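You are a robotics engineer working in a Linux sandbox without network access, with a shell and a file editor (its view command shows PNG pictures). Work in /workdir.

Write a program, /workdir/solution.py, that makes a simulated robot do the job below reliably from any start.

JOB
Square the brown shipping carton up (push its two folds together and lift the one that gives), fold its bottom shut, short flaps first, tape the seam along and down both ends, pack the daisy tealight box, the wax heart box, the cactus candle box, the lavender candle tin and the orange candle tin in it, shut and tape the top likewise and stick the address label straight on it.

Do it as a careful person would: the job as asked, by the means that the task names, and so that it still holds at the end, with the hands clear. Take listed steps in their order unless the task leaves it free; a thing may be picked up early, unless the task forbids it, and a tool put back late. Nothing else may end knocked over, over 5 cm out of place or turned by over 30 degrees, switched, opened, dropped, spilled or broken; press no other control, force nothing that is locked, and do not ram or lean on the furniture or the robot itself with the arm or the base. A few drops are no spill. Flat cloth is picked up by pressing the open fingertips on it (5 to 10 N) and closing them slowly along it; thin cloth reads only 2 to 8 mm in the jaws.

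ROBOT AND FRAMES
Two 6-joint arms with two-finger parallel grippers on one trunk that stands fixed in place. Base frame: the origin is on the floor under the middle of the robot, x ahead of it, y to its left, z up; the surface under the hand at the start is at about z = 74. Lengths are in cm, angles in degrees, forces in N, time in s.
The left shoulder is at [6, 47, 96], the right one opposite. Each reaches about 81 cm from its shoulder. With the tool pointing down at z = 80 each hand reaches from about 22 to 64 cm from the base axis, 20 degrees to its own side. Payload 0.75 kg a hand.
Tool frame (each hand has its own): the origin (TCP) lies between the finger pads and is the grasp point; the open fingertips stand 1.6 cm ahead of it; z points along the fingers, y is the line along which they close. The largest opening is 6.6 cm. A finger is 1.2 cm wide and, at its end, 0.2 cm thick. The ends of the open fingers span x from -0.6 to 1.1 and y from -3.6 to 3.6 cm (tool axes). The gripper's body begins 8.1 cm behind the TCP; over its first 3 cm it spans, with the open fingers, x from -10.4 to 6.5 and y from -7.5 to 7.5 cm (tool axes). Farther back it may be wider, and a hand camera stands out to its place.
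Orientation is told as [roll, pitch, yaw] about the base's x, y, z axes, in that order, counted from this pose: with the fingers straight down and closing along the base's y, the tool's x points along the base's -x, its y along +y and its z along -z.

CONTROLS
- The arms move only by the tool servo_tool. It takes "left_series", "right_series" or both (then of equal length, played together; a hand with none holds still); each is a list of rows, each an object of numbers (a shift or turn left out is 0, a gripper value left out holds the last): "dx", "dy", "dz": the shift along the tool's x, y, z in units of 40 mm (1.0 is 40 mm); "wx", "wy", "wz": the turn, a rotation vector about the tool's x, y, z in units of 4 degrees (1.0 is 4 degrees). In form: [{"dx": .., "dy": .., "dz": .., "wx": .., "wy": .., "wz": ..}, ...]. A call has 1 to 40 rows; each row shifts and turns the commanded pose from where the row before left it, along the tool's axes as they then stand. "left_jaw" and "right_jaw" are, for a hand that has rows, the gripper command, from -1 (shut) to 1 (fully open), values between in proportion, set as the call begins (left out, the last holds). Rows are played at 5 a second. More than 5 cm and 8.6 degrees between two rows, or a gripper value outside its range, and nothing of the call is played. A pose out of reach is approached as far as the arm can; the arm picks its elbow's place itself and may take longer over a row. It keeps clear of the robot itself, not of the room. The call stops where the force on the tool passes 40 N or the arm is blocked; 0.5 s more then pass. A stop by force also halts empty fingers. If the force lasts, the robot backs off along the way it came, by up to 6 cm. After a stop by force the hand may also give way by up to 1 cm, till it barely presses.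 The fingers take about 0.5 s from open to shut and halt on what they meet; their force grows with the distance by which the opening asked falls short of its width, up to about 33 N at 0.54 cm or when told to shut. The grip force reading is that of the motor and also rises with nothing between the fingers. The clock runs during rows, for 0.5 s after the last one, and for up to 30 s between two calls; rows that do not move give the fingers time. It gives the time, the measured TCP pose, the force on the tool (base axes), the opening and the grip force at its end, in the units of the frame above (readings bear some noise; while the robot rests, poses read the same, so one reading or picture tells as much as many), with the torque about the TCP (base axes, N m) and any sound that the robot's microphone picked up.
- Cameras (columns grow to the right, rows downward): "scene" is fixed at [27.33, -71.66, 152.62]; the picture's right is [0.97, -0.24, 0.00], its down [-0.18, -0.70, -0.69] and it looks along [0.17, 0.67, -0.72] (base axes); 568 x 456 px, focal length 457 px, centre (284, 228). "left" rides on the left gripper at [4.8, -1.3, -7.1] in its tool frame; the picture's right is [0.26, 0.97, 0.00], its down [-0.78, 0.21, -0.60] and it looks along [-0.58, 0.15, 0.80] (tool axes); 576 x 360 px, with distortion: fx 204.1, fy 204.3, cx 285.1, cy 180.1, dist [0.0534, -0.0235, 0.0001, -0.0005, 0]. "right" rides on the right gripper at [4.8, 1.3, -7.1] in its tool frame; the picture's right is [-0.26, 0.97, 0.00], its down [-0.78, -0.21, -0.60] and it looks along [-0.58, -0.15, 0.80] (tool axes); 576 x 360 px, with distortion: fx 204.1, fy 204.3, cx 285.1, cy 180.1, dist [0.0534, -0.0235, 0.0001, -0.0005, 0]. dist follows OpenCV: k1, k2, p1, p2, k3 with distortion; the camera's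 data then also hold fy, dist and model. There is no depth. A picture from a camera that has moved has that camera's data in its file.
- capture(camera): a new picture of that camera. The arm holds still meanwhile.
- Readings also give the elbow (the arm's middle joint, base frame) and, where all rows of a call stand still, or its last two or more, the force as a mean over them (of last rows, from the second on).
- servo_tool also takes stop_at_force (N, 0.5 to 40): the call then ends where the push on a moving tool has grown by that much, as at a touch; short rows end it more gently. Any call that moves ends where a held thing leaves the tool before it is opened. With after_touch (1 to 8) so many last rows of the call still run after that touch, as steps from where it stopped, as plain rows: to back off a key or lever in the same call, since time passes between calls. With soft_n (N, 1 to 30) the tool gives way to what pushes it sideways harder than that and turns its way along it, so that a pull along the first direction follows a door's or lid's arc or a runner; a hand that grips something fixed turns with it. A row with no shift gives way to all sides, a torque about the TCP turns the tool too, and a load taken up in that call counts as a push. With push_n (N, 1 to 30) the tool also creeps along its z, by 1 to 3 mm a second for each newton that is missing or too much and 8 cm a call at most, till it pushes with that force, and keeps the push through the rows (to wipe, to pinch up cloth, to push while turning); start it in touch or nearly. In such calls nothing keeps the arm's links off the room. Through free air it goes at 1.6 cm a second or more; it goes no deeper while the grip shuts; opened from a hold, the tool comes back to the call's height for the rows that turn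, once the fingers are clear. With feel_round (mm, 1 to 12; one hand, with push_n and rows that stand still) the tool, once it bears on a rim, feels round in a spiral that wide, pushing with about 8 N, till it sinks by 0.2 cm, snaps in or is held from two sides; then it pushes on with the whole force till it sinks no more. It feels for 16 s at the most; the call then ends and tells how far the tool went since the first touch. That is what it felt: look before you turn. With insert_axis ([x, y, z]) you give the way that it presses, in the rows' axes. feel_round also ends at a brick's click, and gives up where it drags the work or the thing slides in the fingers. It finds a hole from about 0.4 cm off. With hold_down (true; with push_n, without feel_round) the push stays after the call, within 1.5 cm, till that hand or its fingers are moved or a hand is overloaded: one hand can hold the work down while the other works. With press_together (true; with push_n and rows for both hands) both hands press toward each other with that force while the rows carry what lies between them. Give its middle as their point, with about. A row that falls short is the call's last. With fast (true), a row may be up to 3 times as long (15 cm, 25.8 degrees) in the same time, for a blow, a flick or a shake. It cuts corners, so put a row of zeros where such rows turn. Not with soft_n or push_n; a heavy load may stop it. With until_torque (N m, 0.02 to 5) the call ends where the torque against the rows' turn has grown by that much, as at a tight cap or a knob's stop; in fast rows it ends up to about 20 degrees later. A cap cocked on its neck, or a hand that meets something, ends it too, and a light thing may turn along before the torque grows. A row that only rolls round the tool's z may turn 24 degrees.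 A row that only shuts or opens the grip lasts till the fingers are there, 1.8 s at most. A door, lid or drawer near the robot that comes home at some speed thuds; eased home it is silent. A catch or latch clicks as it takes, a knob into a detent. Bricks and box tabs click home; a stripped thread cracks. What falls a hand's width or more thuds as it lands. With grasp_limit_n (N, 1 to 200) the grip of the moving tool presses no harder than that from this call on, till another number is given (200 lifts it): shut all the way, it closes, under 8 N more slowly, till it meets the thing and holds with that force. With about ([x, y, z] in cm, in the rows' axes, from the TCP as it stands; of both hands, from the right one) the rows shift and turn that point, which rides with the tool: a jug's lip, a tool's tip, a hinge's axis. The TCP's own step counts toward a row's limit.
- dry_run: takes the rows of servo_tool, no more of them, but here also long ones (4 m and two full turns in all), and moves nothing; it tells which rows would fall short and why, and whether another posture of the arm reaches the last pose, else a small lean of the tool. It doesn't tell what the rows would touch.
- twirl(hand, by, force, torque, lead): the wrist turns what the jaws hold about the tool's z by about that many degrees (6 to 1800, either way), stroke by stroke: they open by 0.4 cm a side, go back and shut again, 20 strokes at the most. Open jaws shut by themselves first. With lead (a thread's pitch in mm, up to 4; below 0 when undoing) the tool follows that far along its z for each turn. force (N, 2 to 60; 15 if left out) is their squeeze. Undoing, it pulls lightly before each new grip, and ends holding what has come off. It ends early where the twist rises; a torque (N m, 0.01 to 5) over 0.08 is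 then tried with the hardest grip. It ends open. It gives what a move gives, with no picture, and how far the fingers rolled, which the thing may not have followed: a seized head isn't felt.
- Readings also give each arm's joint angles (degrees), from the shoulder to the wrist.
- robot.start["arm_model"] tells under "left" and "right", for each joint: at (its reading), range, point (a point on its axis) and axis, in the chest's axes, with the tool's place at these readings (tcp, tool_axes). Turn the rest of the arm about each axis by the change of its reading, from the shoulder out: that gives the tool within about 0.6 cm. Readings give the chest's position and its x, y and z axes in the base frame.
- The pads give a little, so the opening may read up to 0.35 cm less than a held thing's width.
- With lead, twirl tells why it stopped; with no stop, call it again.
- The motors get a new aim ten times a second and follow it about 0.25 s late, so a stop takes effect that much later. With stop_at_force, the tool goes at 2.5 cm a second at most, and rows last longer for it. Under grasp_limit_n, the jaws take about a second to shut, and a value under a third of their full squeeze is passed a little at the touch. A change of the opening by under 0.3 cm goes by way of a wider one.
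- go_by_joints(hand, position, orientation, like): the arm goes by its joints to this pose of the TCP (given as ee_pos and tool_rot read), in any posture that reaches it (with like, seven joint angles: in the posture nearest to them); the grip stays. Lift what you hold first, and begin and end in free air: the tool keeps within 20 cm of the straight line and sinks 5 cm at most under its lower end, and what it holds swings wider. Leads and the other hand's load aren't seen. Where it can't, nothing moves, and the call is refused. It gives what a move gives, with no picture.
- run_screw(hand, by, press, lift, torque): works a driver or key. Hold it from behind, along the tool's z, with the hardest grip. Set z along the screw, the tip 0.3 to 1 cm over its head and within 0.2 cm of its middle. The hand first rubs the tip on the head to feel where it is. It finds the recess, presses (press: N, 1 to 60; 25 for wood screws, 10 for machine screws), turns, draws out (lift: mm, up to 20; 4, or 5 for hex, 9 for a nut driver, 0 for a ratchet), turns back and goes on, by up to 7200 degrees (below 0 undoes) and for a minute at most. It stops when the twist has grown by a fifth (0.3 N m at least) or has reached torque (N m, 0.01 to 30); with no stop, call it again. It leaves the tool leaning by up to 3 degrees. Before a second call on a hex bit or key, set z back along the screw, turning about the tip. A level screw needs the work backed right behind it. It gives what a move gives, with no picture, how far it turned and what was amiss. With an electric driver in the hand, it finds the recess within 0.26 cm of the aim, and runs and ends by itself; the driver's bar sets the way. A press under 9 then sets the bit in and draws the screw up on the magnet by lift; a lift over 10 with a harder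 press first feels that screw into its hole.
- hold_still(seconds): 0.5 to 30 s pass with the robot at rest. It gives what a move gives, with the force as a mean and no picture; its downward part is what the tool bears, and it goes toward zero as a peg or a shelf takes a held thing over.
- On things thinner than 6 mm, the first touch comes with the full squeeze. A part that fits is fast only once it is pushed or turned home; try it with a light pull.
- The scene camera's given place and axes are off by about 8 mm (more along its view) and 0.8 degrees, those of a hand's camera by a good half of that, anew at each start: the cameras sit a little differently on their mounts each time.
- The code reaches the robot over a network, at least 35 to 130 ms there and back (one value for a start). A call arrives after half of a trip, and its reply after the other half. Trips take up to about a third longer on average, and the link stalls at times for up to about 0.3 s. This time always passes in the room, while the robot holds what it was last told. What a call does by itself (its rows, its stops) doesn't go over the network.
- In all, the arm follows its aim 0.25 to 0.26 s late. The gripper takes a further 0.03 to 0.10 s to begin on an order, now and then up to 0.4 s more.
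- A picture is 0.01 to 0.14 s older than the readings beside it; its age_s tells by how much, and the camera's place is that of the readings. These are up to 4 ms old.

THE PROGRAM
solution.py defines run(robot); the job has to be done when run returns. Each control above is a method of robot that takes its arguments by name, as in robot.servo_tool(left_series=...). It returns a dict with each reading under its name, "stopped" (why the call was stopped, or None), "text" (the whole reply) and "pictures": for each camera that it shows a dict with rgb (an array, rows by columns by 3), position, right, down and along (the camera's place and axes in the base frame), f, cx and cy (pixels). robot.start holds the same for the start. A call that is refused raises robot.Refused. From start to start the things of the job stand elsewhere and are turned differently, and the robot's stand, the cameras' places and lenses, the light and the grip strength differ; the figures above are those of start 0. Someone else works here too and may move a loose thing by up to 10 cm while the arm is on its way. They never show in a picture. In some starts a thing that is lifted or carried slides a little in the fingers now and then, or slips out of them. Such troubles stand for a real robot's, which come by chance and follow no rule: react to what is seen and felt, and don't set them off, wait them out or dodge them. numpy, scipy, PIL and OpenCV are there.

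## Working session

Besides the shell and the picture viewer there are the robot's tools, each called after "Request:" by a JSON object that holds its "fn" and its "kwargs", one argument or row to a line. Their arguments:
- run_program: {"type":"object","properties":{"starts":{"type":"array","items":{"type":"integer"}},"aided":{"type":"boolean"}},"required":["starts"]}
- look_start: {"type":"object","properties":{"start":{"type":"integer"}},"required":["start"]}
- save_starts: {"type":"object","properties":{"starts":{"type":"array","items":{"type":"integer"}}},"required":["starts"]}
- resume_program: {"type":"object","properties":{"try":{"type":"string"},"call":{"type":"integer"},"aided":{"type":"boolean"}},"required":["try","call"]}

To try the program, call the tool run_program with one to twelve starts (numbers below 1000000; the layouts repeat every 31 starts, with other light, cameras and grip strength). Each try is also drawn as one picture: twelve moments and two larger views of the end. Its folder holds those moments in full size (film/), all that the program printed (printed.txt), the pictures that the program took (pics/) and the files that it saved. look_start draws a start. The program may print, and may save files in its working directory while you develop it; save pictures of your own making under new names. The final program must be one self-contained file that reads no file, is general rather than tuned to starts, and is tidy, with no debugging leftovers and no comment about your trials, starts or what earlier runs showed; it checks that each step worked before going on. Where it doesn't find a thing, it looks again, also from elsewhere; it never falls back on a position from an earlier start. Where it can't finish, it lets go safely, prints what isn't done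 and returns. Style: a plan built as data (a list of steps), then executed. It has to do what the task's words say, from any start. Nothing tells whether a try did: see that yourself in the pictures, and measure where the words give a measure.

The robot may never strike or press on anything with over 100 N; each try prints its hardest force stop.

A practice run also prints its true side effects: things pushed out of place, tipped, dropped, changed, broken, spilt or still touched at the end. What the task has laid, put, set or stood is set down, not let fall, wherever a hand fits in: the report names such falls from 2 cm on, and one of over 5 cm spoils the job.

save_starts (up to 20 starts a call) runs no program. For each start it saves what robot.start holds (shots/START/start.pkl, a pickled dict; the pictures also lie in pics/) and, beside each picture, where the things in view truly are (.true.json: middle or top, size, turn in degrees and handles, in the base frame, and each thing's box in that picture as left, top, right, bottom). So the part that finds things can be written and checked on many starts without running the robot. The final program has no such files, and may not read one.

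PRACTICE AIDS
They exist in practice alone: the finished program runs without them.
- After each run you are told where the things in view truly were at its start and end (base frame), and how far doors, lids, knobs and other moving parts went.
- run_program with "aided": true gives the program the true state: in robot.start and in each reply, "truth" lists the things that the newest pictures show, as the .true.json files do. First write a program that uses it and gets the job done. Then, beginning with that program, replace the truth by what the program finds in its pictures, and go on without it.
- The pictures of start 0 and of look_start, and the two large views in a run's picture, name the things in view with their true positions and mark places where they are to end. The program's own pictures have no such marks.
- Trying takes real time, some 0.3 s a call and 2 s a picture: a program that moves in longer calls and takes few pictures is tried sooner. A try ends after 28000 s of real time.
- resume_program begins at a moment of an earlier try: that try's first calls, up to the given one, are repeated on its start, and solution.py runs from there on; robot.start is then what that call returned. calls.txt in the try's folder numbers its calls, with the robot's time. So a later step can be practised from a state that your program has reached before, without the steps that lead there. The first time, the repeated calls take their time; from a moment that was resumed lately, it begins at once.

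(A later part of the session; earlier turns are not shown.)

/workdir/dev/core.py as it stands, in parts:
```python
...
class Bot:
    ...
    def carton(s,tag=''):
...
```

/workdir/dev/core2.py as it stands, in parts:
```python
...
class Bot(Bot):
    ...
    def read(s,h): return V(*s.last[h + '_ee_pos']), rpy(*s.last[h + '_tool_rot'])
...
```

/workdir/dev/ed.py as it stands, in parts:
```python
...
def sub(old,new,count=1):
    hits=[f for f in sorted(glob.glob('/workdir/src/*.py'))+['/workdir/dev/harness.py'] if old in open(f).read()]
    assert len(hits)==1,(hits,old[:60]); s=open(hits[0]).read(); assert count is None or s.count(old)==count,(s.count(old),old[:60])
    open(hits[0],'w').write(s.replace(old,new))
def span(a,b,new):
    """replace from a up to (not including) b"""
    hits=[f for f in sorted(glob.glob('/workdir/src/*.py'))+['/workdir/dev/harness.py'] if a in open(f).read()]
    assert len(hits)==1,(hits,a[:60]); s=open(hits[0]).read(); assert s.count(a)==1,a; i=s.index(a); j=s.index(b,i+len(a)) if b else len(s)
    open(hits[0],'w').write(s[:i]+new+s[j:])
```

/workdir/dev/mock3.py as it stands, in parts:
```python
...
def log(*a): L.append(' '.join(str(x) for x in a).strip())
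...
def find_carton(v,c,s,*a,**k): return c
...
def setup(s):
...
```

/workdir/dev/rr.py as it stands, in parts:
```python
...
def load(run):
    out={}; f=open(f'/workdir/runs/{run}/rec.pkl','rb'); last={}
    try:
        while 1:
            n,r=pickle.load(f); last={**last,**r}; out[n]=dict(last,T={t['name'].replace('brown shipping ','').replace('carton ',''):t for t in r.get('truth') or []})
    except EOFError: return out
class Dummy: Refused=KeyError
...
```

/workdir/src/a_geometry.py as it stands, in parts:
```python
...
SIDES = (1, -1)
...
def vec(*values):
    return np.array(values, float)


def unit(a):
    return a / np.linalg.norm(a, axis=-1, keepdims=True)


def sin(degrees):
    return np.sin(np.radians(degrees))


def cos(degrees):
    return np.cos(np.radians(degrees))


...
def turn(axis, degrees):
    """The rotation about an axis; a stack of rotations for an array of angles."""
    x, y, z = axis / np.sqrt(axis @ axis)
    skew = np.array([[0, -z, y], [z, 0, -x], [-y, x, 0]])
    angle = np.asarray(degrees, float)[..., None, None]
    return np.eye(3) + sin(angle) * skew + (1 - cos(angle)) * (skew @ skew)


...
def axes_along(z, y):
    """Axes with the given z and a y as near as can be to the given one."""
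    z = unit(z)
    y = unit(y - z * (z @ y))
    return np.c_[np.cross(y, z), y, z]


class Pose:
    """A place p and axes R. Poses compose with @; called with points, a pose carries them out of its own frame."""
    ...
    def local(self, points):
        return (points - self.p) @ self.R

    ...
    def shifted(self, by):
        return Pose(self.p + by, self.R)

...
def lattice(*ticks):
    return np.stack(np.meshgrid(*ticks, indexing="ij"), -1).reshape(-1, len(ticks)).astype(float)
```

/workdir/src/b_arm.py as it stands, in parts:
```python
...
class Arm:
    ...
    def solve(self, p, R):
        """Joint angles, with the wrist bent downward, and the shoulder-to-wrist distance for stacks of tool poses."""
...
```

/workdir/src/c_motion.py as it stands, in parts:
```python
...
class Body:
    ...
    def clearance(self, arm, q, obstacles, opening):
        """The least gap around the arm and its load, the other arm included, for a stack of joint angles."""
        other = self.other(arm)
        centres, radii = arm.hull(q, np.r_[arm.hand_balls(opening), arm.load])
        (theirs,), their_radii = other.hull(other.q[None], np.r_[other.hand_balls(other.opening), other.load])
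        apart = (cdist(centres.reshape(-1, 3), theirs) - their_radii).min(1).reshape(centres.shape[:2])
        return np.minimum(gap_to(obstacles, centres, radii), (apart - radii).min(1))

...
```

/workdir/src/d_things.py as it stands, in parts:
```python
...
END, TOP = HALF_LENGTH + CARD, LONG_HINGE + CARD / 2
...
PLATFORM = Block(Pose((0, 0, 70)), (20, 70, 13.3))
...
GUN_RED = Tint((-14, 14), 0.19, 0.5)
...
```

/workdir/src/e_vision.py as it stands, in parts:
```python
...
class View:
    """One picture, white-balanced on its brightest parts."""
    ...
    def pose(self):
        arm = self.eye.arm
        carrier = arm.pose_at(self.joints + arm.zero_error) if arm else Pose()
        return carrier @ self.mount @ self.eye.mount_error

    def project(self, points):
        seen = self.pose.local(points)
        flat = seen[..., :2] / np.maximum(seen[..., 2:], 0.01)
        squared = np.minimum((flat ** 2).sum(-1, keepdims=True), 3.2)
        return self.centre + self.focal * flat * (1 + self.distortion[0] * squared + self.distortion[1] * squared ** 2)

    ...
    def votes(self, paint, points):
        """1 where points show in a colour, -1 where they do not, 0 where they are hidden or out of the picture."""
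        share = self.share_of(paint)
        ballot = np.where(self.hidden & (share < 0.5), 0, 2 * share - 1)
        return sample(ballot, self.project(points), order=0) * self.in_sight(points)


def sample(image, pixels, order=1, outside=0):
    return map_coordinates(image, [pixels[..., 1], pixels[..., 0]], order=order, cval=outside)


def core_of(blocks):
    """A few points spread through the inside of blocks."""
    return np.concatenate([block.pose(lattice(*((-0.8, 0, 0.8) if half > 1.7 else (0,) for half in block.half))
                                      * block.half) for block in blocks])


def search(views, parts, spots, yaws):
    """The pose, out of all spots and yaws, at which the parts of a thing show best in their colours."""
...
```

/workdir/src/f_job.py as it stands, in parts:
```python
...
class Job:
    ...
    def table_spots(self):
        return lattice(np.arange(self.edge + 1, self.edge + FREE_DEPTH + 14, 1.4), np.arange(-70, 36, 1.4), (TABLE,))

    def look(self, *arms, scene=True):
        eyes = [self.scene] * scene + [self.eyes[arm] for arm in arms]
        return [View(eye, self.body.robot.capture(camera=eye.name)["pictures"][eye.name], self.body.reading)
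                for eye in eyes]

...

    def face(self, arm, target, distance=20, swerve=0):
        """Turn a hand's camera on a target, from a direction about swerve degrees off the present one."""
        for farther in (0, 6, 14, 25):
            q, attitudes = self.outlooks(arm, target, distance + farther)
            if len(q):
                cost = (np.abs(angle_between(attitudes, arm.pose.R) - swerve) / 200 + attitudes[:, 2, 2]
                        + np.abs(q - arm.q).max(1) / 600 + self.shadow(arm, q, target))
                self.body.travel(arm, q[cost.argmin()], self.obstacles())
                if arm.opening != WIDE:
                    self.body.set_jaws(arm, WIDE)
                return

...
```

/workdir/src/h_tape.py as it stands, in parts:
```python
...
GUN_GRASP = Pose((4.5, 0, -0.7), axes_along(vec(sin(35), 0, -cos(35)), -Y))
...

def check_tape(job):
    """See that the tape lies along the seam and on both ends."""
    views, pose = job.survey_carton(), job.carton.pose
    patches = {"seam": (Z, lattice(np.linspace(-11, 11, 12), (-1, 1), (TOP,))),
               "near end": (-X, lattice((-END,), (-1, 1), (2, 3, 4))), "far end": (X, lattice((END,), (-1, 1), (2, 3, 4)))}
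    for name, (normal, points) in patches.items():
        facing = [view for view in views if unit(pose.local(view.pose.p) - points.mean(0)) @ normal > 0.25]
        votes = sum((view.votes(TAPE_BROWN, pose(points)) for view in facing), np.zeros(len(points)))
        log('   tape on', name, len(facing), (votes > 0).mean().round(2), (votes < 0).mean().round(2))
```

```bash
cd /workdir && cat dev/ed.py dev/mock3.py && python3 - <<'E'
exec(open('/workdir/dev/ed.py').read())
sub('''    def face(self, arm, target, distance=20, swerve=0):
        """Turn a hand's camera on a target, from a direction about swerve degrees off the present one."""''','''    def face(self, arm, target, distance=20, swerve=0, side=Z):
        """Turn a hand's camera on a target: from a side of it, and about swerve degrees off the present direction."""''')
sub("- swerve) / 200 + attitudes[:, 2, 2]","- swerve) / 200 + attitudes[..., 2] @ side")
span('def check_tape(job):','''(votes < 0).mean().round(2))
''','''def taped(views, carton, points, normal):
    """For points on the line of the seam, whether some view shows another colour there than on either side."""
    strips = carton(points[:, None] + np.outer((-1.2, 0, 1.2, -5, -4, 4, 5), Y))
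    contrast = np.zeros(len(points))
    for view in views:
        if unit(carton.local(view.pose.p) - points.mean(0)) @ normal > 0.2:
            pixels = view.project(strips)
            colours = sample(view.saturation, pixels, 0) * np.exp(1j * np.radians(sample(view.hue, pixels, 0)))
            apart = np.abs(colours[:, :3].mean(1, keepdims=True) - colours[:, 3:]).min(1)
            contrast = np.maximum(contrast, apart * ~sample(view.hidden, pixels, 0, 1).any(1))
    log('   taped', contrast)
    return contrast > 0.06


def check_tape(job):
    """See that the tape lies along the seam and down both ends."""
    for arm in job.body.arms:
        job.face(arm, job.carton.pose(-arm.sign * END, 0, 3), 14, side=2 * job.carton.pose.R @ vec(-arm.sign, 0, 1))
    views = job.look(*job.body.arms)
    job.carton = find_carton(views, job.carton, 0) or job.carton
    covered = [taped(views, job.carton.pose, lattice((side * END,), (0,), (3.8, 3, 2.2, 1.4, 0.6, -0.2, -1)), side * X) for side in SIDES]
    covered.append(taped(views, job.carton.pose, lattice(np.linspace(-11, 11, 12), (0,), (TOP,)), Z))
''')
E
tail -30 src/h_tape.py
```

```text
import glob
def sub(old,new,count=1):
    hits=[f for f in sorted(glob.glob('/workdir/src/*.py'))+['/workdir/dev/harness.py'] if old in open(f).read()]
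    assert len(hits)==1,(hits,old[:60]); s=open(hits[0]).read(); assert count is None or s.count(old)==count,(s.count(old),old[:60])
    open(hits[0],'w').write(s.replace(old,new))
def span(a,b,new):
    """replace from a up to (not including) b"""
    hits=[f for f in sorted(glob.glob('/workdir/src/*.py'))+['/workdir/dev/harness.py'] if a in open(f).read()]
    assert len(hits)==1,(hits,a[:60]); s=open(hits[0]).read(); assert s.count(a)==1,a; i=s.index(a); j=s.index(b,i+len(a)) if b else len(s)
    open(hits[0],'w').write(s[:i]+new+s[j:])
"""plan-only run on the true layouts: python3 dev/mock3.py first-step last-step layouts..."""
import sys,os,json,glob,pickle
exec(open('/workdir/dev/rr.py').read())
L=[]
def log(*a): L.append(' '.join(str(x) for x in a).strip())
def dbg(*a): pass
class M:
    Refused=KeyError; n=0
    def servo_tool(s,**k):
        b=s.job.body; r=dict(b.reading,text='heard: rip',stopped=None); r['clock']=round(r['clock']+k.get('seconds',0)+.7+max([len(v) for v in k.values() if isinstance(v,list)]+[0])/5,1); s.n+=1
        for a in b.arms:
            r[a.name+'_joint angles']=np.insert(a.q-a.zero_error,2,0)
            if a.name+'_jaw' in k:
                w=a.opening
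                if w==0:
                    for t in s.job.standing():
                        if t is not s.job.feeder and np.linalg.norm(t.pose.p-a.pose.p)<(6 if t is s.job.gun else 2): w=2.1 if t is s.job.gun else 2*t.bulk[0].half[1] if 'box' in t.name else 5
                r[a.name+'_grip_width']=w
        return r
    hold_still=servo_tool
def find_thing(v,t,s): return t.pose
def find_carton(v,c,s,*a,**k): return c
def gun_in_hand(j,v): return GUN_HANG
Job.look=lambda *a,**k:[]
def setup(s):
    m=M(); m.start=pickle.load(open(f'/workdir/shots/{s}/start.pkl','rb')); job=m.job=Job(m)
    D={t['name']:t for c in('scene','left','right') for t in (lambda T:T if isinstance(T,list) else T['things'])(json.load(open(f'/workdir/shots/{s}/pics/000_{c}.true.json')))}
    t=D.get('brown shipping carton'); flat=Carton(Pose(R=turn(X,-90)),88)
    if t: P=level(*t['centre'],t['yaw']+180)@Pose((-8.6,0,0))
    else: t=D['brown shipping carton back wall']; P=level(*t['centre'],wrap(t['yaw']-90,180)+90)@Pose((8.4,0,0))
    job.carton=flat.at(P@flat.pose).resting()
    t=D.get('red tape gun'); job.gun.pose=level(*t['handles'][0][:2],76.9,wrap(t['yaw'],90)) if t and t.get('handles') else level(job.edge+19,-54,76.9,5)
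    t=D['address label']; job.feeder.pose=level(*t['centre'],t['yaw']+90)
    for g in job.goods:
        t=D.get(g.name); 
        if t: g.pose=level(*t['centre'],t['yaw'])
        else:
            S=lattice(range(40,62,2),range(20,30,2),(76,)); g.pose=level(*S[gap_to(job.obstacles(TABLE_TOP),S[:,None],0).argmax()][:2],74+g.height,0)
    job.rest(job.right,job.left)
    return job
if __name__=='__main__':
    a,b=int(sys.argv[1]),int(sys.argv[2])
    for s in map(int,sys.argv[3:]):
        job=setup(s); print(f'## {s} edge {job.edge}')
        for i,st in enumerate(PLAN[:b+1]):
            if i<2 or st.action.__name__.startswith('check'): continue
            L.clear(); bad=None
            try: st.action(job,*st.arguments)
            except Trouble as e: bad=f'!!{e} {[f.name for f in traceback.extract_tb(e.__traceback__)[1:]]}'
            L[:]=[l for l in L if not l.startswith('packed')]
            if i>=a and L or bad: print(i,' '.join('; '.join(L).split()).replace('. ',' ').replace('.]',']'),bad or '')
            if bad: break
        else: print('done t',job.body.reading['clock'],'calls',job.body.robot.n)
def return_gun(job):
    put_back(job, job.right)
    job.find(job.gun, job.look(job.right))


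def taped(views, carton, points, normal):
    """For points on the line of the seam, whether some view shows another colour there than on either side."""
    strips = carton(points[:, None] + np.outer((-1.2, 0, 1.2, -5, -4, 4, 5), Y))
    contrast = np.zeros(len(points))
    for view in views:
        if unit(carton.local(view.pose.p) - points.mean(0)) @ normal > 0.2:
            pixels = view.project(strips)
            colours = sample(view.saturation, pixels, 0) * np.exp(1j * np.radians(sample(view.hue, pixels, 0)))
            apart = np.abs(colours[:, :3].mean(1, keepdims=True) - colours[:, 3:]).min(1)
            contrast = np.maximum(contrast, apart * ~sample(view.hidden, pixels, 0, 1).any(1))
    log('   taped', contrast)
    return contrast > 0.06


def check_tape(job):
    """See that the tape lies along the seam and down both ends."""
    for arm in job.body.arms:
        job.face(arm, job.carton.pose(-arm.sign * END, 0, 3), 14, side=2 * job.carton.pose.R @ vec(-arm.sign, 0, 1))
    views = job.look(*job.body.arms)
    job.carton = find_carton(views, job.carton, 0) or job.carton
    covered = [taped(views, job.carton.pose, lattice((side * END,), (0,), (3.8, 3, 2.2, 1.4, 0.6, -0.2, -1)), side * X) for side in SIDES]
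    covered.append(taped(views, job.carton.pose, lattice(np.linspace(-11, 11, 12), (0,), (TOP,)), Z))
(votes < 0).mean().round(2))
```

```bash
cd /workdir && sed -i '/^(votes < 0).mean/d' src/h_tape.py && export OMP_NUM_THREADS=1 OPENBLAS_NUM_THREADS=1 && (python3 dev/mock3.py 0 30 $(seq 0 15) > tmp/m1.txt 2>&1 & python3 dev/mock3.py 0 30 $(seq 16 30) > tmp/m2.txt 2>&1; wait); cat tmp/m1.txt tmp/m2.txt | grep "##\|!!\|done\|Error" | tr '\n' ' ' | sed 's/## /\n/g' | cut -c1-260
```

```text
0 edge 25.25 done t 1024.2 calls 338 
1 edge 26.75 done t 1007.6 calls 334 
2 edge 26.0 done t 1014.3 calls 333 
3 edge 30.25 done t 1071.3 calls 357 
4 edge 25.75 done t 1087.2 calls 366 
5 edge 28.75 done t 1072.3 calls 355 
6 edge 25.75 done t 1030.1 calls 335 
7 edge 23.75 done t 1061.1 calls 355 
8 edge 23.5 done t 1063.1 calls 355     job=setup(s); print(f'
{s} edge {job.edge}') KeyError: 'yaw' 
16 edge 24.5 done t 1046.2 calls 348 
17 edge 25.5 3 ease left -2.97; ease right 0.37 !!the left arm does not reach [51.5 -2.6 80.3] (joints [  37.   68.   37.   46.   59. -169.]) ['square_up', 'travel', 'joints_for'] 
18 edge 17.25 done t 997.0 calls 336     job=setup(s); print(f'
{s} edge {job.edge}') KeyError: 'yaw' 
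```

```bash
cd /workdir && grep -B3 "KeyError" tmp/m1.txt tmp/m2.txt | cut -c1-250; python3 - <<'E'
import json
for s in (9,19):
    for c in ('scene','left','right'):
        T=json.load(open(f'/workdir/shots/{s}/pics/000_{c}.true.json')); T=T if isinstance(T,list) else T['things']
        print(s,c,[t for t in T if 'yaw' not in t and ('flap' not in t['name'])][:3])
E
```

```text
tmp/m1.txt-  File "/workdir/dev/mock3.py", line 30, in setup
tmp/m1.txt-    else: t=D['brown shipping carton back wall']; P=level(*t['centre'],wrap(t['yaw']-90,180)+90)@Pose((8.4,0,0))
tmp/m1.txt-                                                                            ~^^^^^^^
tmp/m1.txt:KeyError: 'yaw'
--
tmp/m2.txt-  File "/workdir/dev/mock3.py", line 30, in setup
tmp/m2.txt-    else: t=D['brown shipping carton back wall']; P=level(*t['centre'],wrap(t['yaw']-90,180)+90)@Pose((8.4,0,0))
tmp/m2.txt-                                                                            ~^^^^^^^
tmp/m2.txt:KeyError: 'yaw'
9 scene [{'name': 'brown shipping carton left wall', 'centre': [40.8, -20.2, 74.9], 'moves': 'turns', 'axis': [-0.96, -0.28, 0.0], 'pivot': [43.2, -28.4, 75.0], 'now': 2.0, 'shut_open': [90.0, 0.0], 'box': [247, 265, 310, 322]}, {'name': 'brown shipping carton back wall', 'centre': [46.6, -39.9, 75.2], 'moves': 'turns', 'axis': [-0.96, -0.28, 0.0], 'pivot': [50.0, -51.4, 75.0], 'now': 178.0, 'shut_open': [90.0, 0.0], 'box': [275, 307, 367, 405]}]
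9 left [{'name': 'brown shipping carton left wall', 'centre': [40.8, -20.2, 74.9], 'moves': 'turns', 'axis': [-0.96, -0.28, 0.0], 'pivot': [43.2, -28.4, 75.0], 'now': 2.0, 'shut_open': [90.0, 0.0]}, {'name': 'brown shipping carton back wall', 'centre': [46.6, -39.9, 75.2], 'moves': 'turns', 'axis': [-0.96, -0.28, 0.0], 'pivot': [50.0, -51.4, 75.0], 'now': 178.0, 'shut_open': [90.0, 0.0]}]
9 right [{'name': 'brown shipping carton left wall', 'centre': [40.8, -20.2, 74.9], 'moves': 'turns', 'axis': [-0.96, -0.28, 0.0], 'pivot': [43.2, -28.4, 75.0], 'now': 2.0, 'shut_open': [90.0, 0.0], 'box': [236, 38, 351, 141]}, {'name': 'brown shipping carton back wall', 'centre': [46.6, -39.9, 75.2], 'moves': 'turns', 'axis': [-0.96, -0.28, 0.0], 'pivot': [50.0, -51.4, 75.0], 'now': 178.0, 'shut_open': [90.0, 0.0], 'box': [132, 92, 267, 183]}]
19 scene [{'name': 'brown shipping carton left wall', 'centre': [44.2, -4.7, 74.9], 'moves': 'turns', 'axis': [-1.0, -0.08, 0.0], 'pivot': [44.9, -13.2, 75.0], 'now': 2.0, 'shut_open': [90.0, 0.0], 'box': [208, 240, 289, 309]}, {'name': 'brown shipping carton back wall', 'centre': [45.9, -25.2, 75.2], 'moves': 'turns', 'axis': [-1.0, -0.08, 0.0], 'pivot': [46.8, -37.1, 75.0], 'now': 178.0, 'shut_open': [90.0, 0.0], 'box': [243, 289, 370, 419]}, {'name': 'brown shipping carton right wall', 'centre': [46.1, -28.7, 74.5], 'moves': 'turns', 'axis': [-1.0, -0.08, 0.0], 'pivot': [45.5, -20.2, 74.3], 'now': 2.0, 'shut_open': [90.0, 0.0], 'box': [318, 390, 368, 419]}]
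19 left [{'name': 'brown shipping carton left wall', 'centre': [44.2, -4.7, 74.9], 'moves': 'turns', 'axis': [-1.0, -0.08, 0.0], 'pivot': [44.9, -13.2, 75.0], 'now': 2.0, 'shut_open': [90.0, 0.0], 'box': [74, 83, 198, 121]}, {'name': 'brown shipping carton back wall', 'centre': [45.9, -25.2, 75.2], 'moves': 'turns', 'axis': [-1.0, -0.08, 0.0], 'pivot': [46.8, -37.1, 75.0], 'now': 178.0, 'shut_open': [90.0, 0.0], 'box': [-38, 68, 90, 129]}, {'name': 'brown shipping carton right wall', 'centre': [46.1, -28.7, 74.5], 'moves': 'turns', 'axis': [-1.0, -0.08, 0.0], 'pivot': [45.5, -20.2, 74.3], 'now': 2.0, 'shut_open': [90.0, 0.0]}]
19 right [{'name': 'brown shipping carton left wall', 'centre': [44.2, -4.7, 74.9], 'moves': 'turns', 'axis': [-1.0, -0.08, 0.0], 'pivot': [44.9, -13.2, 75.0], 'now': 2.0, 'shut_open': [90.0, 0.0], 'box': [285, 110, 372, 177]}, {'name': 'brown shipping carton back wall', 'centre': [45.9, -25.2, 75.2], 'moves': 'turns', 'axis': [-1.0, -0.08, 0.0], 'pivot': [46.8, -37.1, 75.0], 'now': 178.0, 'shut_open': [90.0, 0.0], 'box': [217, 140, 301, 204]}, {'name': 'brown shipping carton right wall', 'centre': [46.1, -28.7, 74.5], 'moves': 'turns', 'axis': [-1.0, -0.08, 0.0], 'pivot': [45.5, -20.2, 74.3], 'now': 2.0, 'shut_open': [90.0, 0.0]}]
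```

```bash
cd /workdir && sed -i "s/wrap(t\['yaw'\]-90,180)+90/wrap(atan2(t['axis'][1],t['axis'][0]),180)+90/" dev/mock3.py && sed -i "s/print(f'## {s} edge {job.edge}')/print(f'## {s} edge {job.edge} carton {job.carton.pose.p[:2].round()} {job.carton.pose.yaw:.0f}',flush=True)/" dev/mock3.py && export OMP_NUM_THREADS=1 OPENBLAS_NUM_THREADS=1 && (python3 dev/mock3.py 0 30 $(seq 9 15) 19 20 21 > tmp/m3.txt 2>&1 & python3 dev/mock3.py 0 30 17 $(seq 22 30) > tmp/m4.txt 2>&1; wait); cat tmp/m3.txt tmp/m4.txt | grep "##\|!!\|done\|Error" | tr '\n' ' ' | sed 's/## /\n/g' | cut -c1-260; echo; cat tmp/m[1-4].txt | grep "^##\|^3 \|^4 " | cut -c1-70 | tr '\n' ' ' | sed 's/## /\n/g'
```

```text
9 edge 23.5 carton [ 44. -32.] 106 done t 1055.0 calls 346 
10 edge 27.75 carton [ 50. -12.] 90 done t 1072.1 calls 355 
11 edge 24.5 carton [ 43. -20.] 96 done t 1052.7 calls 347 
12 edge 25.25 carton [ 42. -18.] 75 done t 1060.8 calls 348 
13 edge 27.0 carton [ 48. -22.] 83 3 ease left -2.02; ease right 1.5 !!the left arm does not reach [50.8  0.4 75.5] (joints [  39.   70.   34.   25.   63. -157.]) ['square_up', 'together', 'stroke', 'joints_for'] 
14 edge 29.5 carton [ 50. -22.] 90 3 ease left -0.07; ease right 0.99 !!the left arm does not reach [50.  -7.  91.1] (joints [42. 63. 26. 36. 63. 34.]) ['square_up', 'together', 'stroke', 'joints_for'] 
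15 edge 24.75 carton [ 45. -17.] 90 done t 1042.9 calls 347 
19 edge 28.25 carton [ 45. -17.] 95 done t 1051.2 calls 346 
20 edge 26.75 carton [ 41. -28.] 115 done t 1045.2 calls 346 
21 edge 24.0 carton [ 50. -27.] 84 3 ease left -4.22; ease right -1.41 !!the left arm does not reach [52.2 -4.8 80.5] (joints [  43.   76.   11.   19.   78. -144.]) ['square_up', 'travel', 'joints_for'] 
17 edge 25.5 carton [ 49. -25.] 83 3 ease left -2.97; ease right 0.37 !!the left arm does not reach [51.5 -2.6 80.3] (joints [  37.   68.   37.   46.   59. -169.]) ['square_up', 'travel', 'joints_for'] 
22 edge 23.0 carton [42. -9.] 89 done t 1067.8 calls 354 
23 edge 19.5 carton [ 36. -24.] 105 7  !!the right arm does not reach [ 37.9 -55.5  80.2] (joints [-17.   9. 150. 169.  14.   7.]) ['tape_seam', 'take_gun', 'settle', 'move', 'stroke', 'joints_for'] 
24 edge 29.0 carton [ 45. -15.] 91 done t 1068.5 calls 357 
25 edge 25.25 carton [ 39. -22.] 90 done t 1053.4 calls 350 
26 edge 29.75 carton [ 44. -22.] 80 3 ease left -0.39; ease right 1.5 !!the left arm does not reach [47.2 -7.7 91.1] (joints [43. 67. 18. 39. 72. 28.]) ['square_up', 'together', 'stroke', 'joints_for'] 
27 edge 24.25 carton [ 42. -19.] 109 done t 1023.4 calls 336 
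28 edge 24.5 carton [ 48. -23.] 88 3 ease left -0.96; ease right -0.55 !!the left arm does not reach [48.8 -7.6 91.1] (joints [43. 62. 28. 37. 63. 32.]) ['square_up', 'together', 'stroke', 'joints_for'] 
29 edge 32.75 carton [ 46. -22.] 107 done t 1049.5 calls 345 
30 edge 28.5 carton [ 50. -22.] 90 3 ease left -0.07; ease right 0.37 !!the left arm does not reach [50.  -7.  91.1] (joints [42. 63. 26. 36. 63. 34.]) ['square_up', 'together', 'stroke', 'joints_for'] 


0 edge 25.25 3 ease left 0.81; ease right 1.5  4 carry [ 40 -17] [1.0, 0.8, 1.3, 1.5, 0.3] 1.5  
1 edge 26.75 3 ease left -0.34; ease right 1.5  4 carry [ 40 -17] [1.1, 0.8, 1.3, 1.5, 0.3] 1.5  
2 edge 26.0 3 ease left -0.34; ease right 0.77  4 carry [ 40 -17] [1.1, 1.1, 1.3, 1.5, 0.2] 1.5  
3 edge 30.25 3 ease left -0.34; ease right 0.85  4 carry [ 40 -17] [1.1, 0.9, 1.3, 1.1, 0.3] 1.5  
4 edge 25.75 3 ease left -0.34; ease right 1.5  4 carry [ 40 -17] [1.1, 1.5, 1.3, 1.5, 0.3] 1.5  
5 edge 28.75 3 ease left 0.05; ease right 1.5  4 carry [ 40 -17] [1.1, 1.5, 1.3, 1.5, 0.3] 1.5  
6 edge 25.75 3 ease left -0.31; ease right 1.5  4 carry [ 40 -17] [1.1, 1.5, 1.3, 1.5, 0.3] 1.5  
7 edge 23.75 3 ease left 0.3; ease right 1.5  4 carry [ 40 -17] [1.2, 1.5, 1.3, 1.5, 0.3] 1.5  
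8 edge 23.5 3 ease left 0.93; ease right 1.5  4 carry [ 40 -17] [1.1, 1.5, 1.3, 1.5, 0.3] 1.5  
16 edge 24.5 3 ease left 0.13; ease right 1.5  4 carry [ 40 -17] [1.1, 1.5, 1.3, 1.5, 0.3] 1.5  
17 edge 25.5 3 ease left -2.97; ease right 0.37 !!the left arm does not reach [51.5 
18 edge 17.25 3 ease left 0.06; ease right 1.06  4 carry [ 40 -17] [1.1, 1.5, 1.3, 1.5, -0.4] 1.5  
9 edge 23.5 carton [ 44. -32.] 106 3 ease left 0.2; ease right -2.57  4 carry [ 40 -17] [0.6, -1.3, 1.3, 0.4, 0.2] 1.5  
10 edge 27.75 carton [ 50. -12.] 90 3 ease left 0.05; ease right 1.5  4 carry [ 40 -17] [1.1, 1.5, 1.3, 1.5, 0.4] 1.5  
11 edge 24.5 carton [ 43. -20.] 96 3 ease left 0.3; ease right 1.5  4 carry [ 40 -17] [1.1, 1.5, 1.3, 1.5, 0.3] 1.5  
12 edge 25.25 carton [ 42. -18.] 75 3 ease left -0.96; ease right 1.5  4 carry [ 40 -17] [1.1, 1.5, 1.3, 1.5, 0.4] 1.5  
13 edge 27.0 carton [ 48. -22.] 83 3 ease left -2.02; ease right 1.5 !!the left arm does not reach [50.8  
14 edge 29.5 carton [ 50. -22.] 90 3 ease left -0.07; ease right 0.99 !!the left arm does not reach [50.  
15 edge 24.75 carton [ 45. -17.] 90 3 ease left -0.34; ease right 1.5  4 carry [ 40 -17] [1.1, 1.5, 1.3, 1.5, 0.3] 1.5  
19 edge 28.25 carton [ 45. -17.] 95 3 ease left -0.28; ease right 1.5  4 carry [ 40 -17] [1.1, 1.5, 1.3, 1.5, 0.3] 1.5  
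20 edge 26.75 carton [ 41. -28.] 115 3 ease left -0.34; ease right -1.31  4 carry [ 40 -17] [1.2, 0.8, 1.3, 1.3, 0.2] 1.5  
21 edge 24.0 carton [ 50. -27.] 84 3 ease left -4.22; ease right -1.41 !!the left arm does not reach [52. 
17 edge 25.5 carton [ 49. -25.] 83 3 ease left -2.97; ease right 0.37 !!the left arm does not reach [51.5 
22 edge 23.0 carton [42. -9.] 89 3 ease left 0.05; ease right 1.5  4 carry [ 40 -17] [1.2, 1.5, 1.3, 1.5, 0.3] 1.5  
23 edge 19.5 carton [ 36. -24.] 105 3 ease left -0.34; ease right 1.5  4 carry [ 40 -17] [1.1, 1.4, 1.3, 1.5, 0.4] 1.5  
24 edge 29.0 carton [ 45. -15.] 91 3 ease left 0.21; ease right 1.5  4 carry [ 40 -17] [1.2, 1.5, 1.3, 1.5, 0.3] 1.5  
25 edge 25.25 carton [ 39. -22.] 90 3 ease left -0.34; ease right 1.5  4 carry [ 40 -17] [1.1, 1.5, 1.3, 1.5, 0.3] 1.5  
26 edge 29.75 carton [ 44. -22.] 80 3 ease left -0.39; ease right 1.5 !!the left arm does not reach [47.2  
27 edge 24.25 carton [ 42. -19.] 109 3 ease left -0.34; ease right 1.5  4 carry [ 40 -17] [1.2, 1.5, 1.3, 1.5, 0.3] 1.5  
28 edge 24.5 carton [ 48. -23.] 88 3 ease left -0.96; ease right -0.55 !!the left arm does not reach [48. 
29 edge 32.75 carton [ 46. -22.] 107 3 ease left 0.3; ease right 1.5  4 carry [ 41.75 -17 ] [1.1, 1.0, 0.6, 1.5, 0.2] 1.5  
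30 edge 28.5 carton [ 50. -22.] 90 3 ease left -0.07; ease right 0.37 !!the left arm does not reach [50.  
```

```bash
cd /workdir && cat > tmp/g.py <<'E'
import sys; sys.argv=['x']; __name__='m'
exec(open('/workdir/dev/mock3.py').read())
for s in range(31):
    job=setup(s); r=job.right; g=job.gun.pose
    o=f'{s} e{job.edge:.0f} gun {g.p[:2].round()} {g.yaw:.0f} '
    for tilt in (35,20):
      for h in (9,0):
        P=(g@Pose(GUN_GRASP.p,axes_along(vec(sin(tilt), 0, -cos(tilt)), -Y))).shifted(h*Z); q,_=r.solve(P.p,P.R); o+=f' {q[2:5].round().astype(int)}'
      o+=f' c{job.body.clearance(r,q[None],[PLATFORM],5)[0]:.0f} |'
    print(' '.join(o.split()))
E
python3 tmp/g.py
```

```text
0 e25 gun [ 44. -54.] 5 [126 53 13] [127 127 13] c7 | [115 11 31] [117 20 17] c7 |
1 e27 gun [ 46. -54.] 5 [123 48 14] [123 121 12] c7 | [111 10 32] [113 17 18] c7 |
2 e26 gun [ 45. -54.] 5 [124 51 13] [125 125 13] c7 | [113 10 32] [115 18 17] c7 |
3 e30 gun [ 49. -54.] 5 [115 38 16] [115 101 10] c7 | [103 9 36] [105 13 23] c7 |
4 e26 gun [ 45. -54.] 5 [125 52 13] [126 125 13] c7 | [114 11 31] [116 19 17] c7 |
5 e29 gun [ 48. -54.] 5 [118 42 15] [119 111 11] c7 | [106 9 34] [108 15 21] c7 |
6 e26 gun [ 45. -54.] 5 [125 52 13] [126 125 13] c7 | [114 11 31] [116 19 17] c7 |
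7 e24 gun [ 43. -54.] 5 [129 58 13] [130 132 15] c7 | [118 11 30] [120 23 15] c7 |
8 e24 gun [ 42. -54.] 5 [130 59 13] [130 133 15] c7 | [119 12 30] [121 23 15] c7 |
9 e24 gun [ 42. -54.] 5 [130 59 13] [130 133 15] c7 | [119 12 30] [121 23 15] c7 |
10 e28 gun [ 47. -54.] 5 [121 45 14] [121 117 11] c7 | [109 10 33] [111 16 19] c7 |
11 e24 gun [ 44. -54.] 5 [128 56 13] [128 130 14] c7 | [117 11 30] [119 21 16] c7 |
12 e25 gun [ 44. -54.] 5 [126 53 13] [127 127 13] c7 | [115 11 31] [117 20 17] c7 |
13 e27 gun [ 46. -54.] 5 [122 48 14] [123 120 12] c7 | [111 10 32] [113 17 19] c7 |
14 e30 gun [ 48. -54.] 5 [117 40 15] [117 106 10] c7 | [105 9 35] [107 14 22] c7 |
15 e25 gun [ 44. -54.] 5 [127 55 13] [128 129 14] c7 | [116 11 31] [118 21 16] c7 |
16 e24 gun [ 44. -54.] 5 [128 56 13] [128 130 14] c7 | [117 11 30] [119 21 16] c7 |
17 e26 gun [ 44. -54.] 5 [125 52 13] [126 126 13] c7 | [114 11 31] [116 19 17] c7 |
18 e17 gun [ 36. -54.] 5 [142 76 13] [143 143 22] c4 | [132 15 26] [134 46 9] c5 |
19 e28 gun [ 47. -54.] 5 [119 44 14] [120 114 11] c7 | [108 9 34] [110 15 20] c7 |
20 e27 gun [ 46. -54.] 5 [123 48 14] [123 121 12] c7 | [111 10 32] [113 17 18] c7 |
21 e24 gun [ 43. -54.] 5 [129 57 13] [129 131 15] c7 | [118 11 30] [120 22 15] c7 |
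22 e23 gun [ 42. -54.] 5 [131 60 13] [131 134 16] c7 | [120 12 29] [122 24 14] c7 |
23 e20 gun [ 34. -55.] -12 [148 95 3] [149 174 24] c1 | [138 3 23] [140 29 3] c3 |
24 e29 gun [ 48. -54.] 5 [118 42 15] [118 109 10] c7 | [106 9 34] [108 15 21] c7 |
25 e25 gun [ 44. -54.] 5 [126 53 13] [127 127 13] c7 | [115 11 31] [117 20 17] c7 |
26 e30 gun [ 49. -54.] 5 [116 40 15] [117 104 10] c7 | [104 9 35] [106 14 22] c7 |
27 e24 gun [ 43. -54.] 5 [128 56 13] [129 131 14] c7 | [117 11 30] [119 22 15] c7 |
28 e24 gun [ 44. -54.] 5 [128 56 13] [128 130 14] c7 | [117 11 30] [119 21 16] c7 |
29 e33 gun [ 52. -54.] 5 [109 32 17] [109 81 9] c7 | [96 8 38] [98 11 26] c7 |
30 e28 gun [ 48. -54.] 5 [119 43 15] [119 112 11] c7 | [107 9 34] [109 15 20] c7 |
```

```bash
cd /workdir && python3 - <<'E'
import json
for s in range(31):
    o=[]
    for c in ('scene','left','right'):
        T=json.load(open(f'/workdir/shots/{s}/pics/000_{c}.true.json')); T=T if isinstance(T,list) else T['things']
        o+=[(t['centre'][:2],t['yaw'],t.get('handles')) for t in T if 'gun' in t['name']]
    if o: print(s,o[0])
E
grep -h "find tape g" runs/05[0-2]*/log.txt | cut -c1-50; grep -l "find tape g" runs/05[0-2]*/log.txt
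cat > tmp/g.py <<'E'
import sys; sys.argv=['x']; __name__='m'
exec(open('/workdir/dev/rr.py').read())
log=lambda *a:None
for s in range(31):
    st=pickle.load(open(f'/workdir/shots/{s}/start.pkl','rb')); m=Dummy(); m.start=st; job=Job(m)
    vs=[View(job.scene,st['pictures']['scene'],st),View(job.eyes[job.right],st['pictures']['right'],st)]
    S=job.table_spots()+2.9*Z; S=S[S[:,1]<-35]
    p=search(vs,job.gun.parts[::-1][:1]+job.gun.parts[:1],S,job.gun.yaws) if 0 else None
    best=max(((sum(v.votes(GUN_RED,S[:,None]+core_of(b)@turn(Z,y).T).mean(1) for v in vs for b,_ in job.gun.parts),y) for y in job.gun.yaws),key=lambda a:a[0].max())
    print(s,job.edge,S[best[0].argmax()][:2].round(),best[1],best[0].max().round(1),end=' | ')
E
python3 tmp/g.py
```

```text
23 ([43.0, -54.8], -12.0, [[33.5, -54.6, 76.9]])
   find tape gun [ 44.8  -54.23  76.9 ] 8.8 [0.07 
   find tape gun [ 39.97 -58.04  76.9 ] 18.4 [0.06
   find tape gun [ 44.34 -54.61  76.9 ] 7.6 [0.07 
   find tape gun [ 40.62 -45.62  76.9 ] 21.5 [0.08
   find tape gun [ 40.28 -57.94  76.9 ] 1.7 [0.12 
   find tape g [ 44.8 -54.2] 9 [0.08 0.06 0.46] 0.
   find tape g [ 40.6 -45.6] 22 [0.08 0.06 0.57] 0
runs/050_start0/log.txt
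runs/050_start11/log.txt
runs/051_start13/log.txt
runs/051_start22/log.txt
runs/051_start5/log.txt
runs/052_start0/log.txt
runs/052_start22/log.txt
0 25.25 [ 44. -53.] 6 2.0 | 1 26.75 [ 45. -59.] 24 2.6 | 2 26.0 [ 38. -57.] -12 2.7 | 3 30.25 [ 49. -56.] 6 1.4 | 4 25.75 [ 41. -52.] 24 2.0 | 5 28.75 [ 40. -56.] 0 1.0 | 6 25.75 [ 39. -55.] 6 1.6 | 7 23.75 [ 37. -53.] 24 2.1 | 8 23.5 [ 38. -56.] 18 2.7 | 9 23.5 [ 45. -64.] 6 1.9 | 10 27.75 [ 41. -49.] 12 2.0 | 11 24.5 [ 39. -63.] 18 1.4 | 12 25.25 [ 40. -50.] -12 2.6 | 13 27.0 [ 48. -53.] 12 2.0 | 14 29.5 [ 43. -62.] 18 1.9 | 15 24.75 [ 37. -55.] 18 2.3 | 16 24.5 [ 44. -55.] 12 1.6 | 17 25.5 [ 32. -62.] 12 2.3 | 18 17.25 [ 32. -62.] -6 2.0 | 19 28.25 [ 43. -46.] 0 1.3 | 20 26.75 [ 39. -59.] 6 2.2 | 21 24.0 [ 36. -63.] 18 1.5 | 22 23.0 [ 41. -45.] 24 2.1 | 23 19.5 [ 33. -53.] -6 2.4 | 24 29.0 [ 62. -46.] -48 0.8 | 25 25.25 [ 46. -56.] 12 1.6 | 26 29.75 [ 39. -53.] 0 2.2 | 27 24.25 [ 35. -53.] 6 1.7 | 28 24.5 [ 37. -59.] 6 1.1 | 29 32.75 [ 45. -59.] 0 1.2 | 30 28.5 [ 41. -56.] 12 1.4 | 
```

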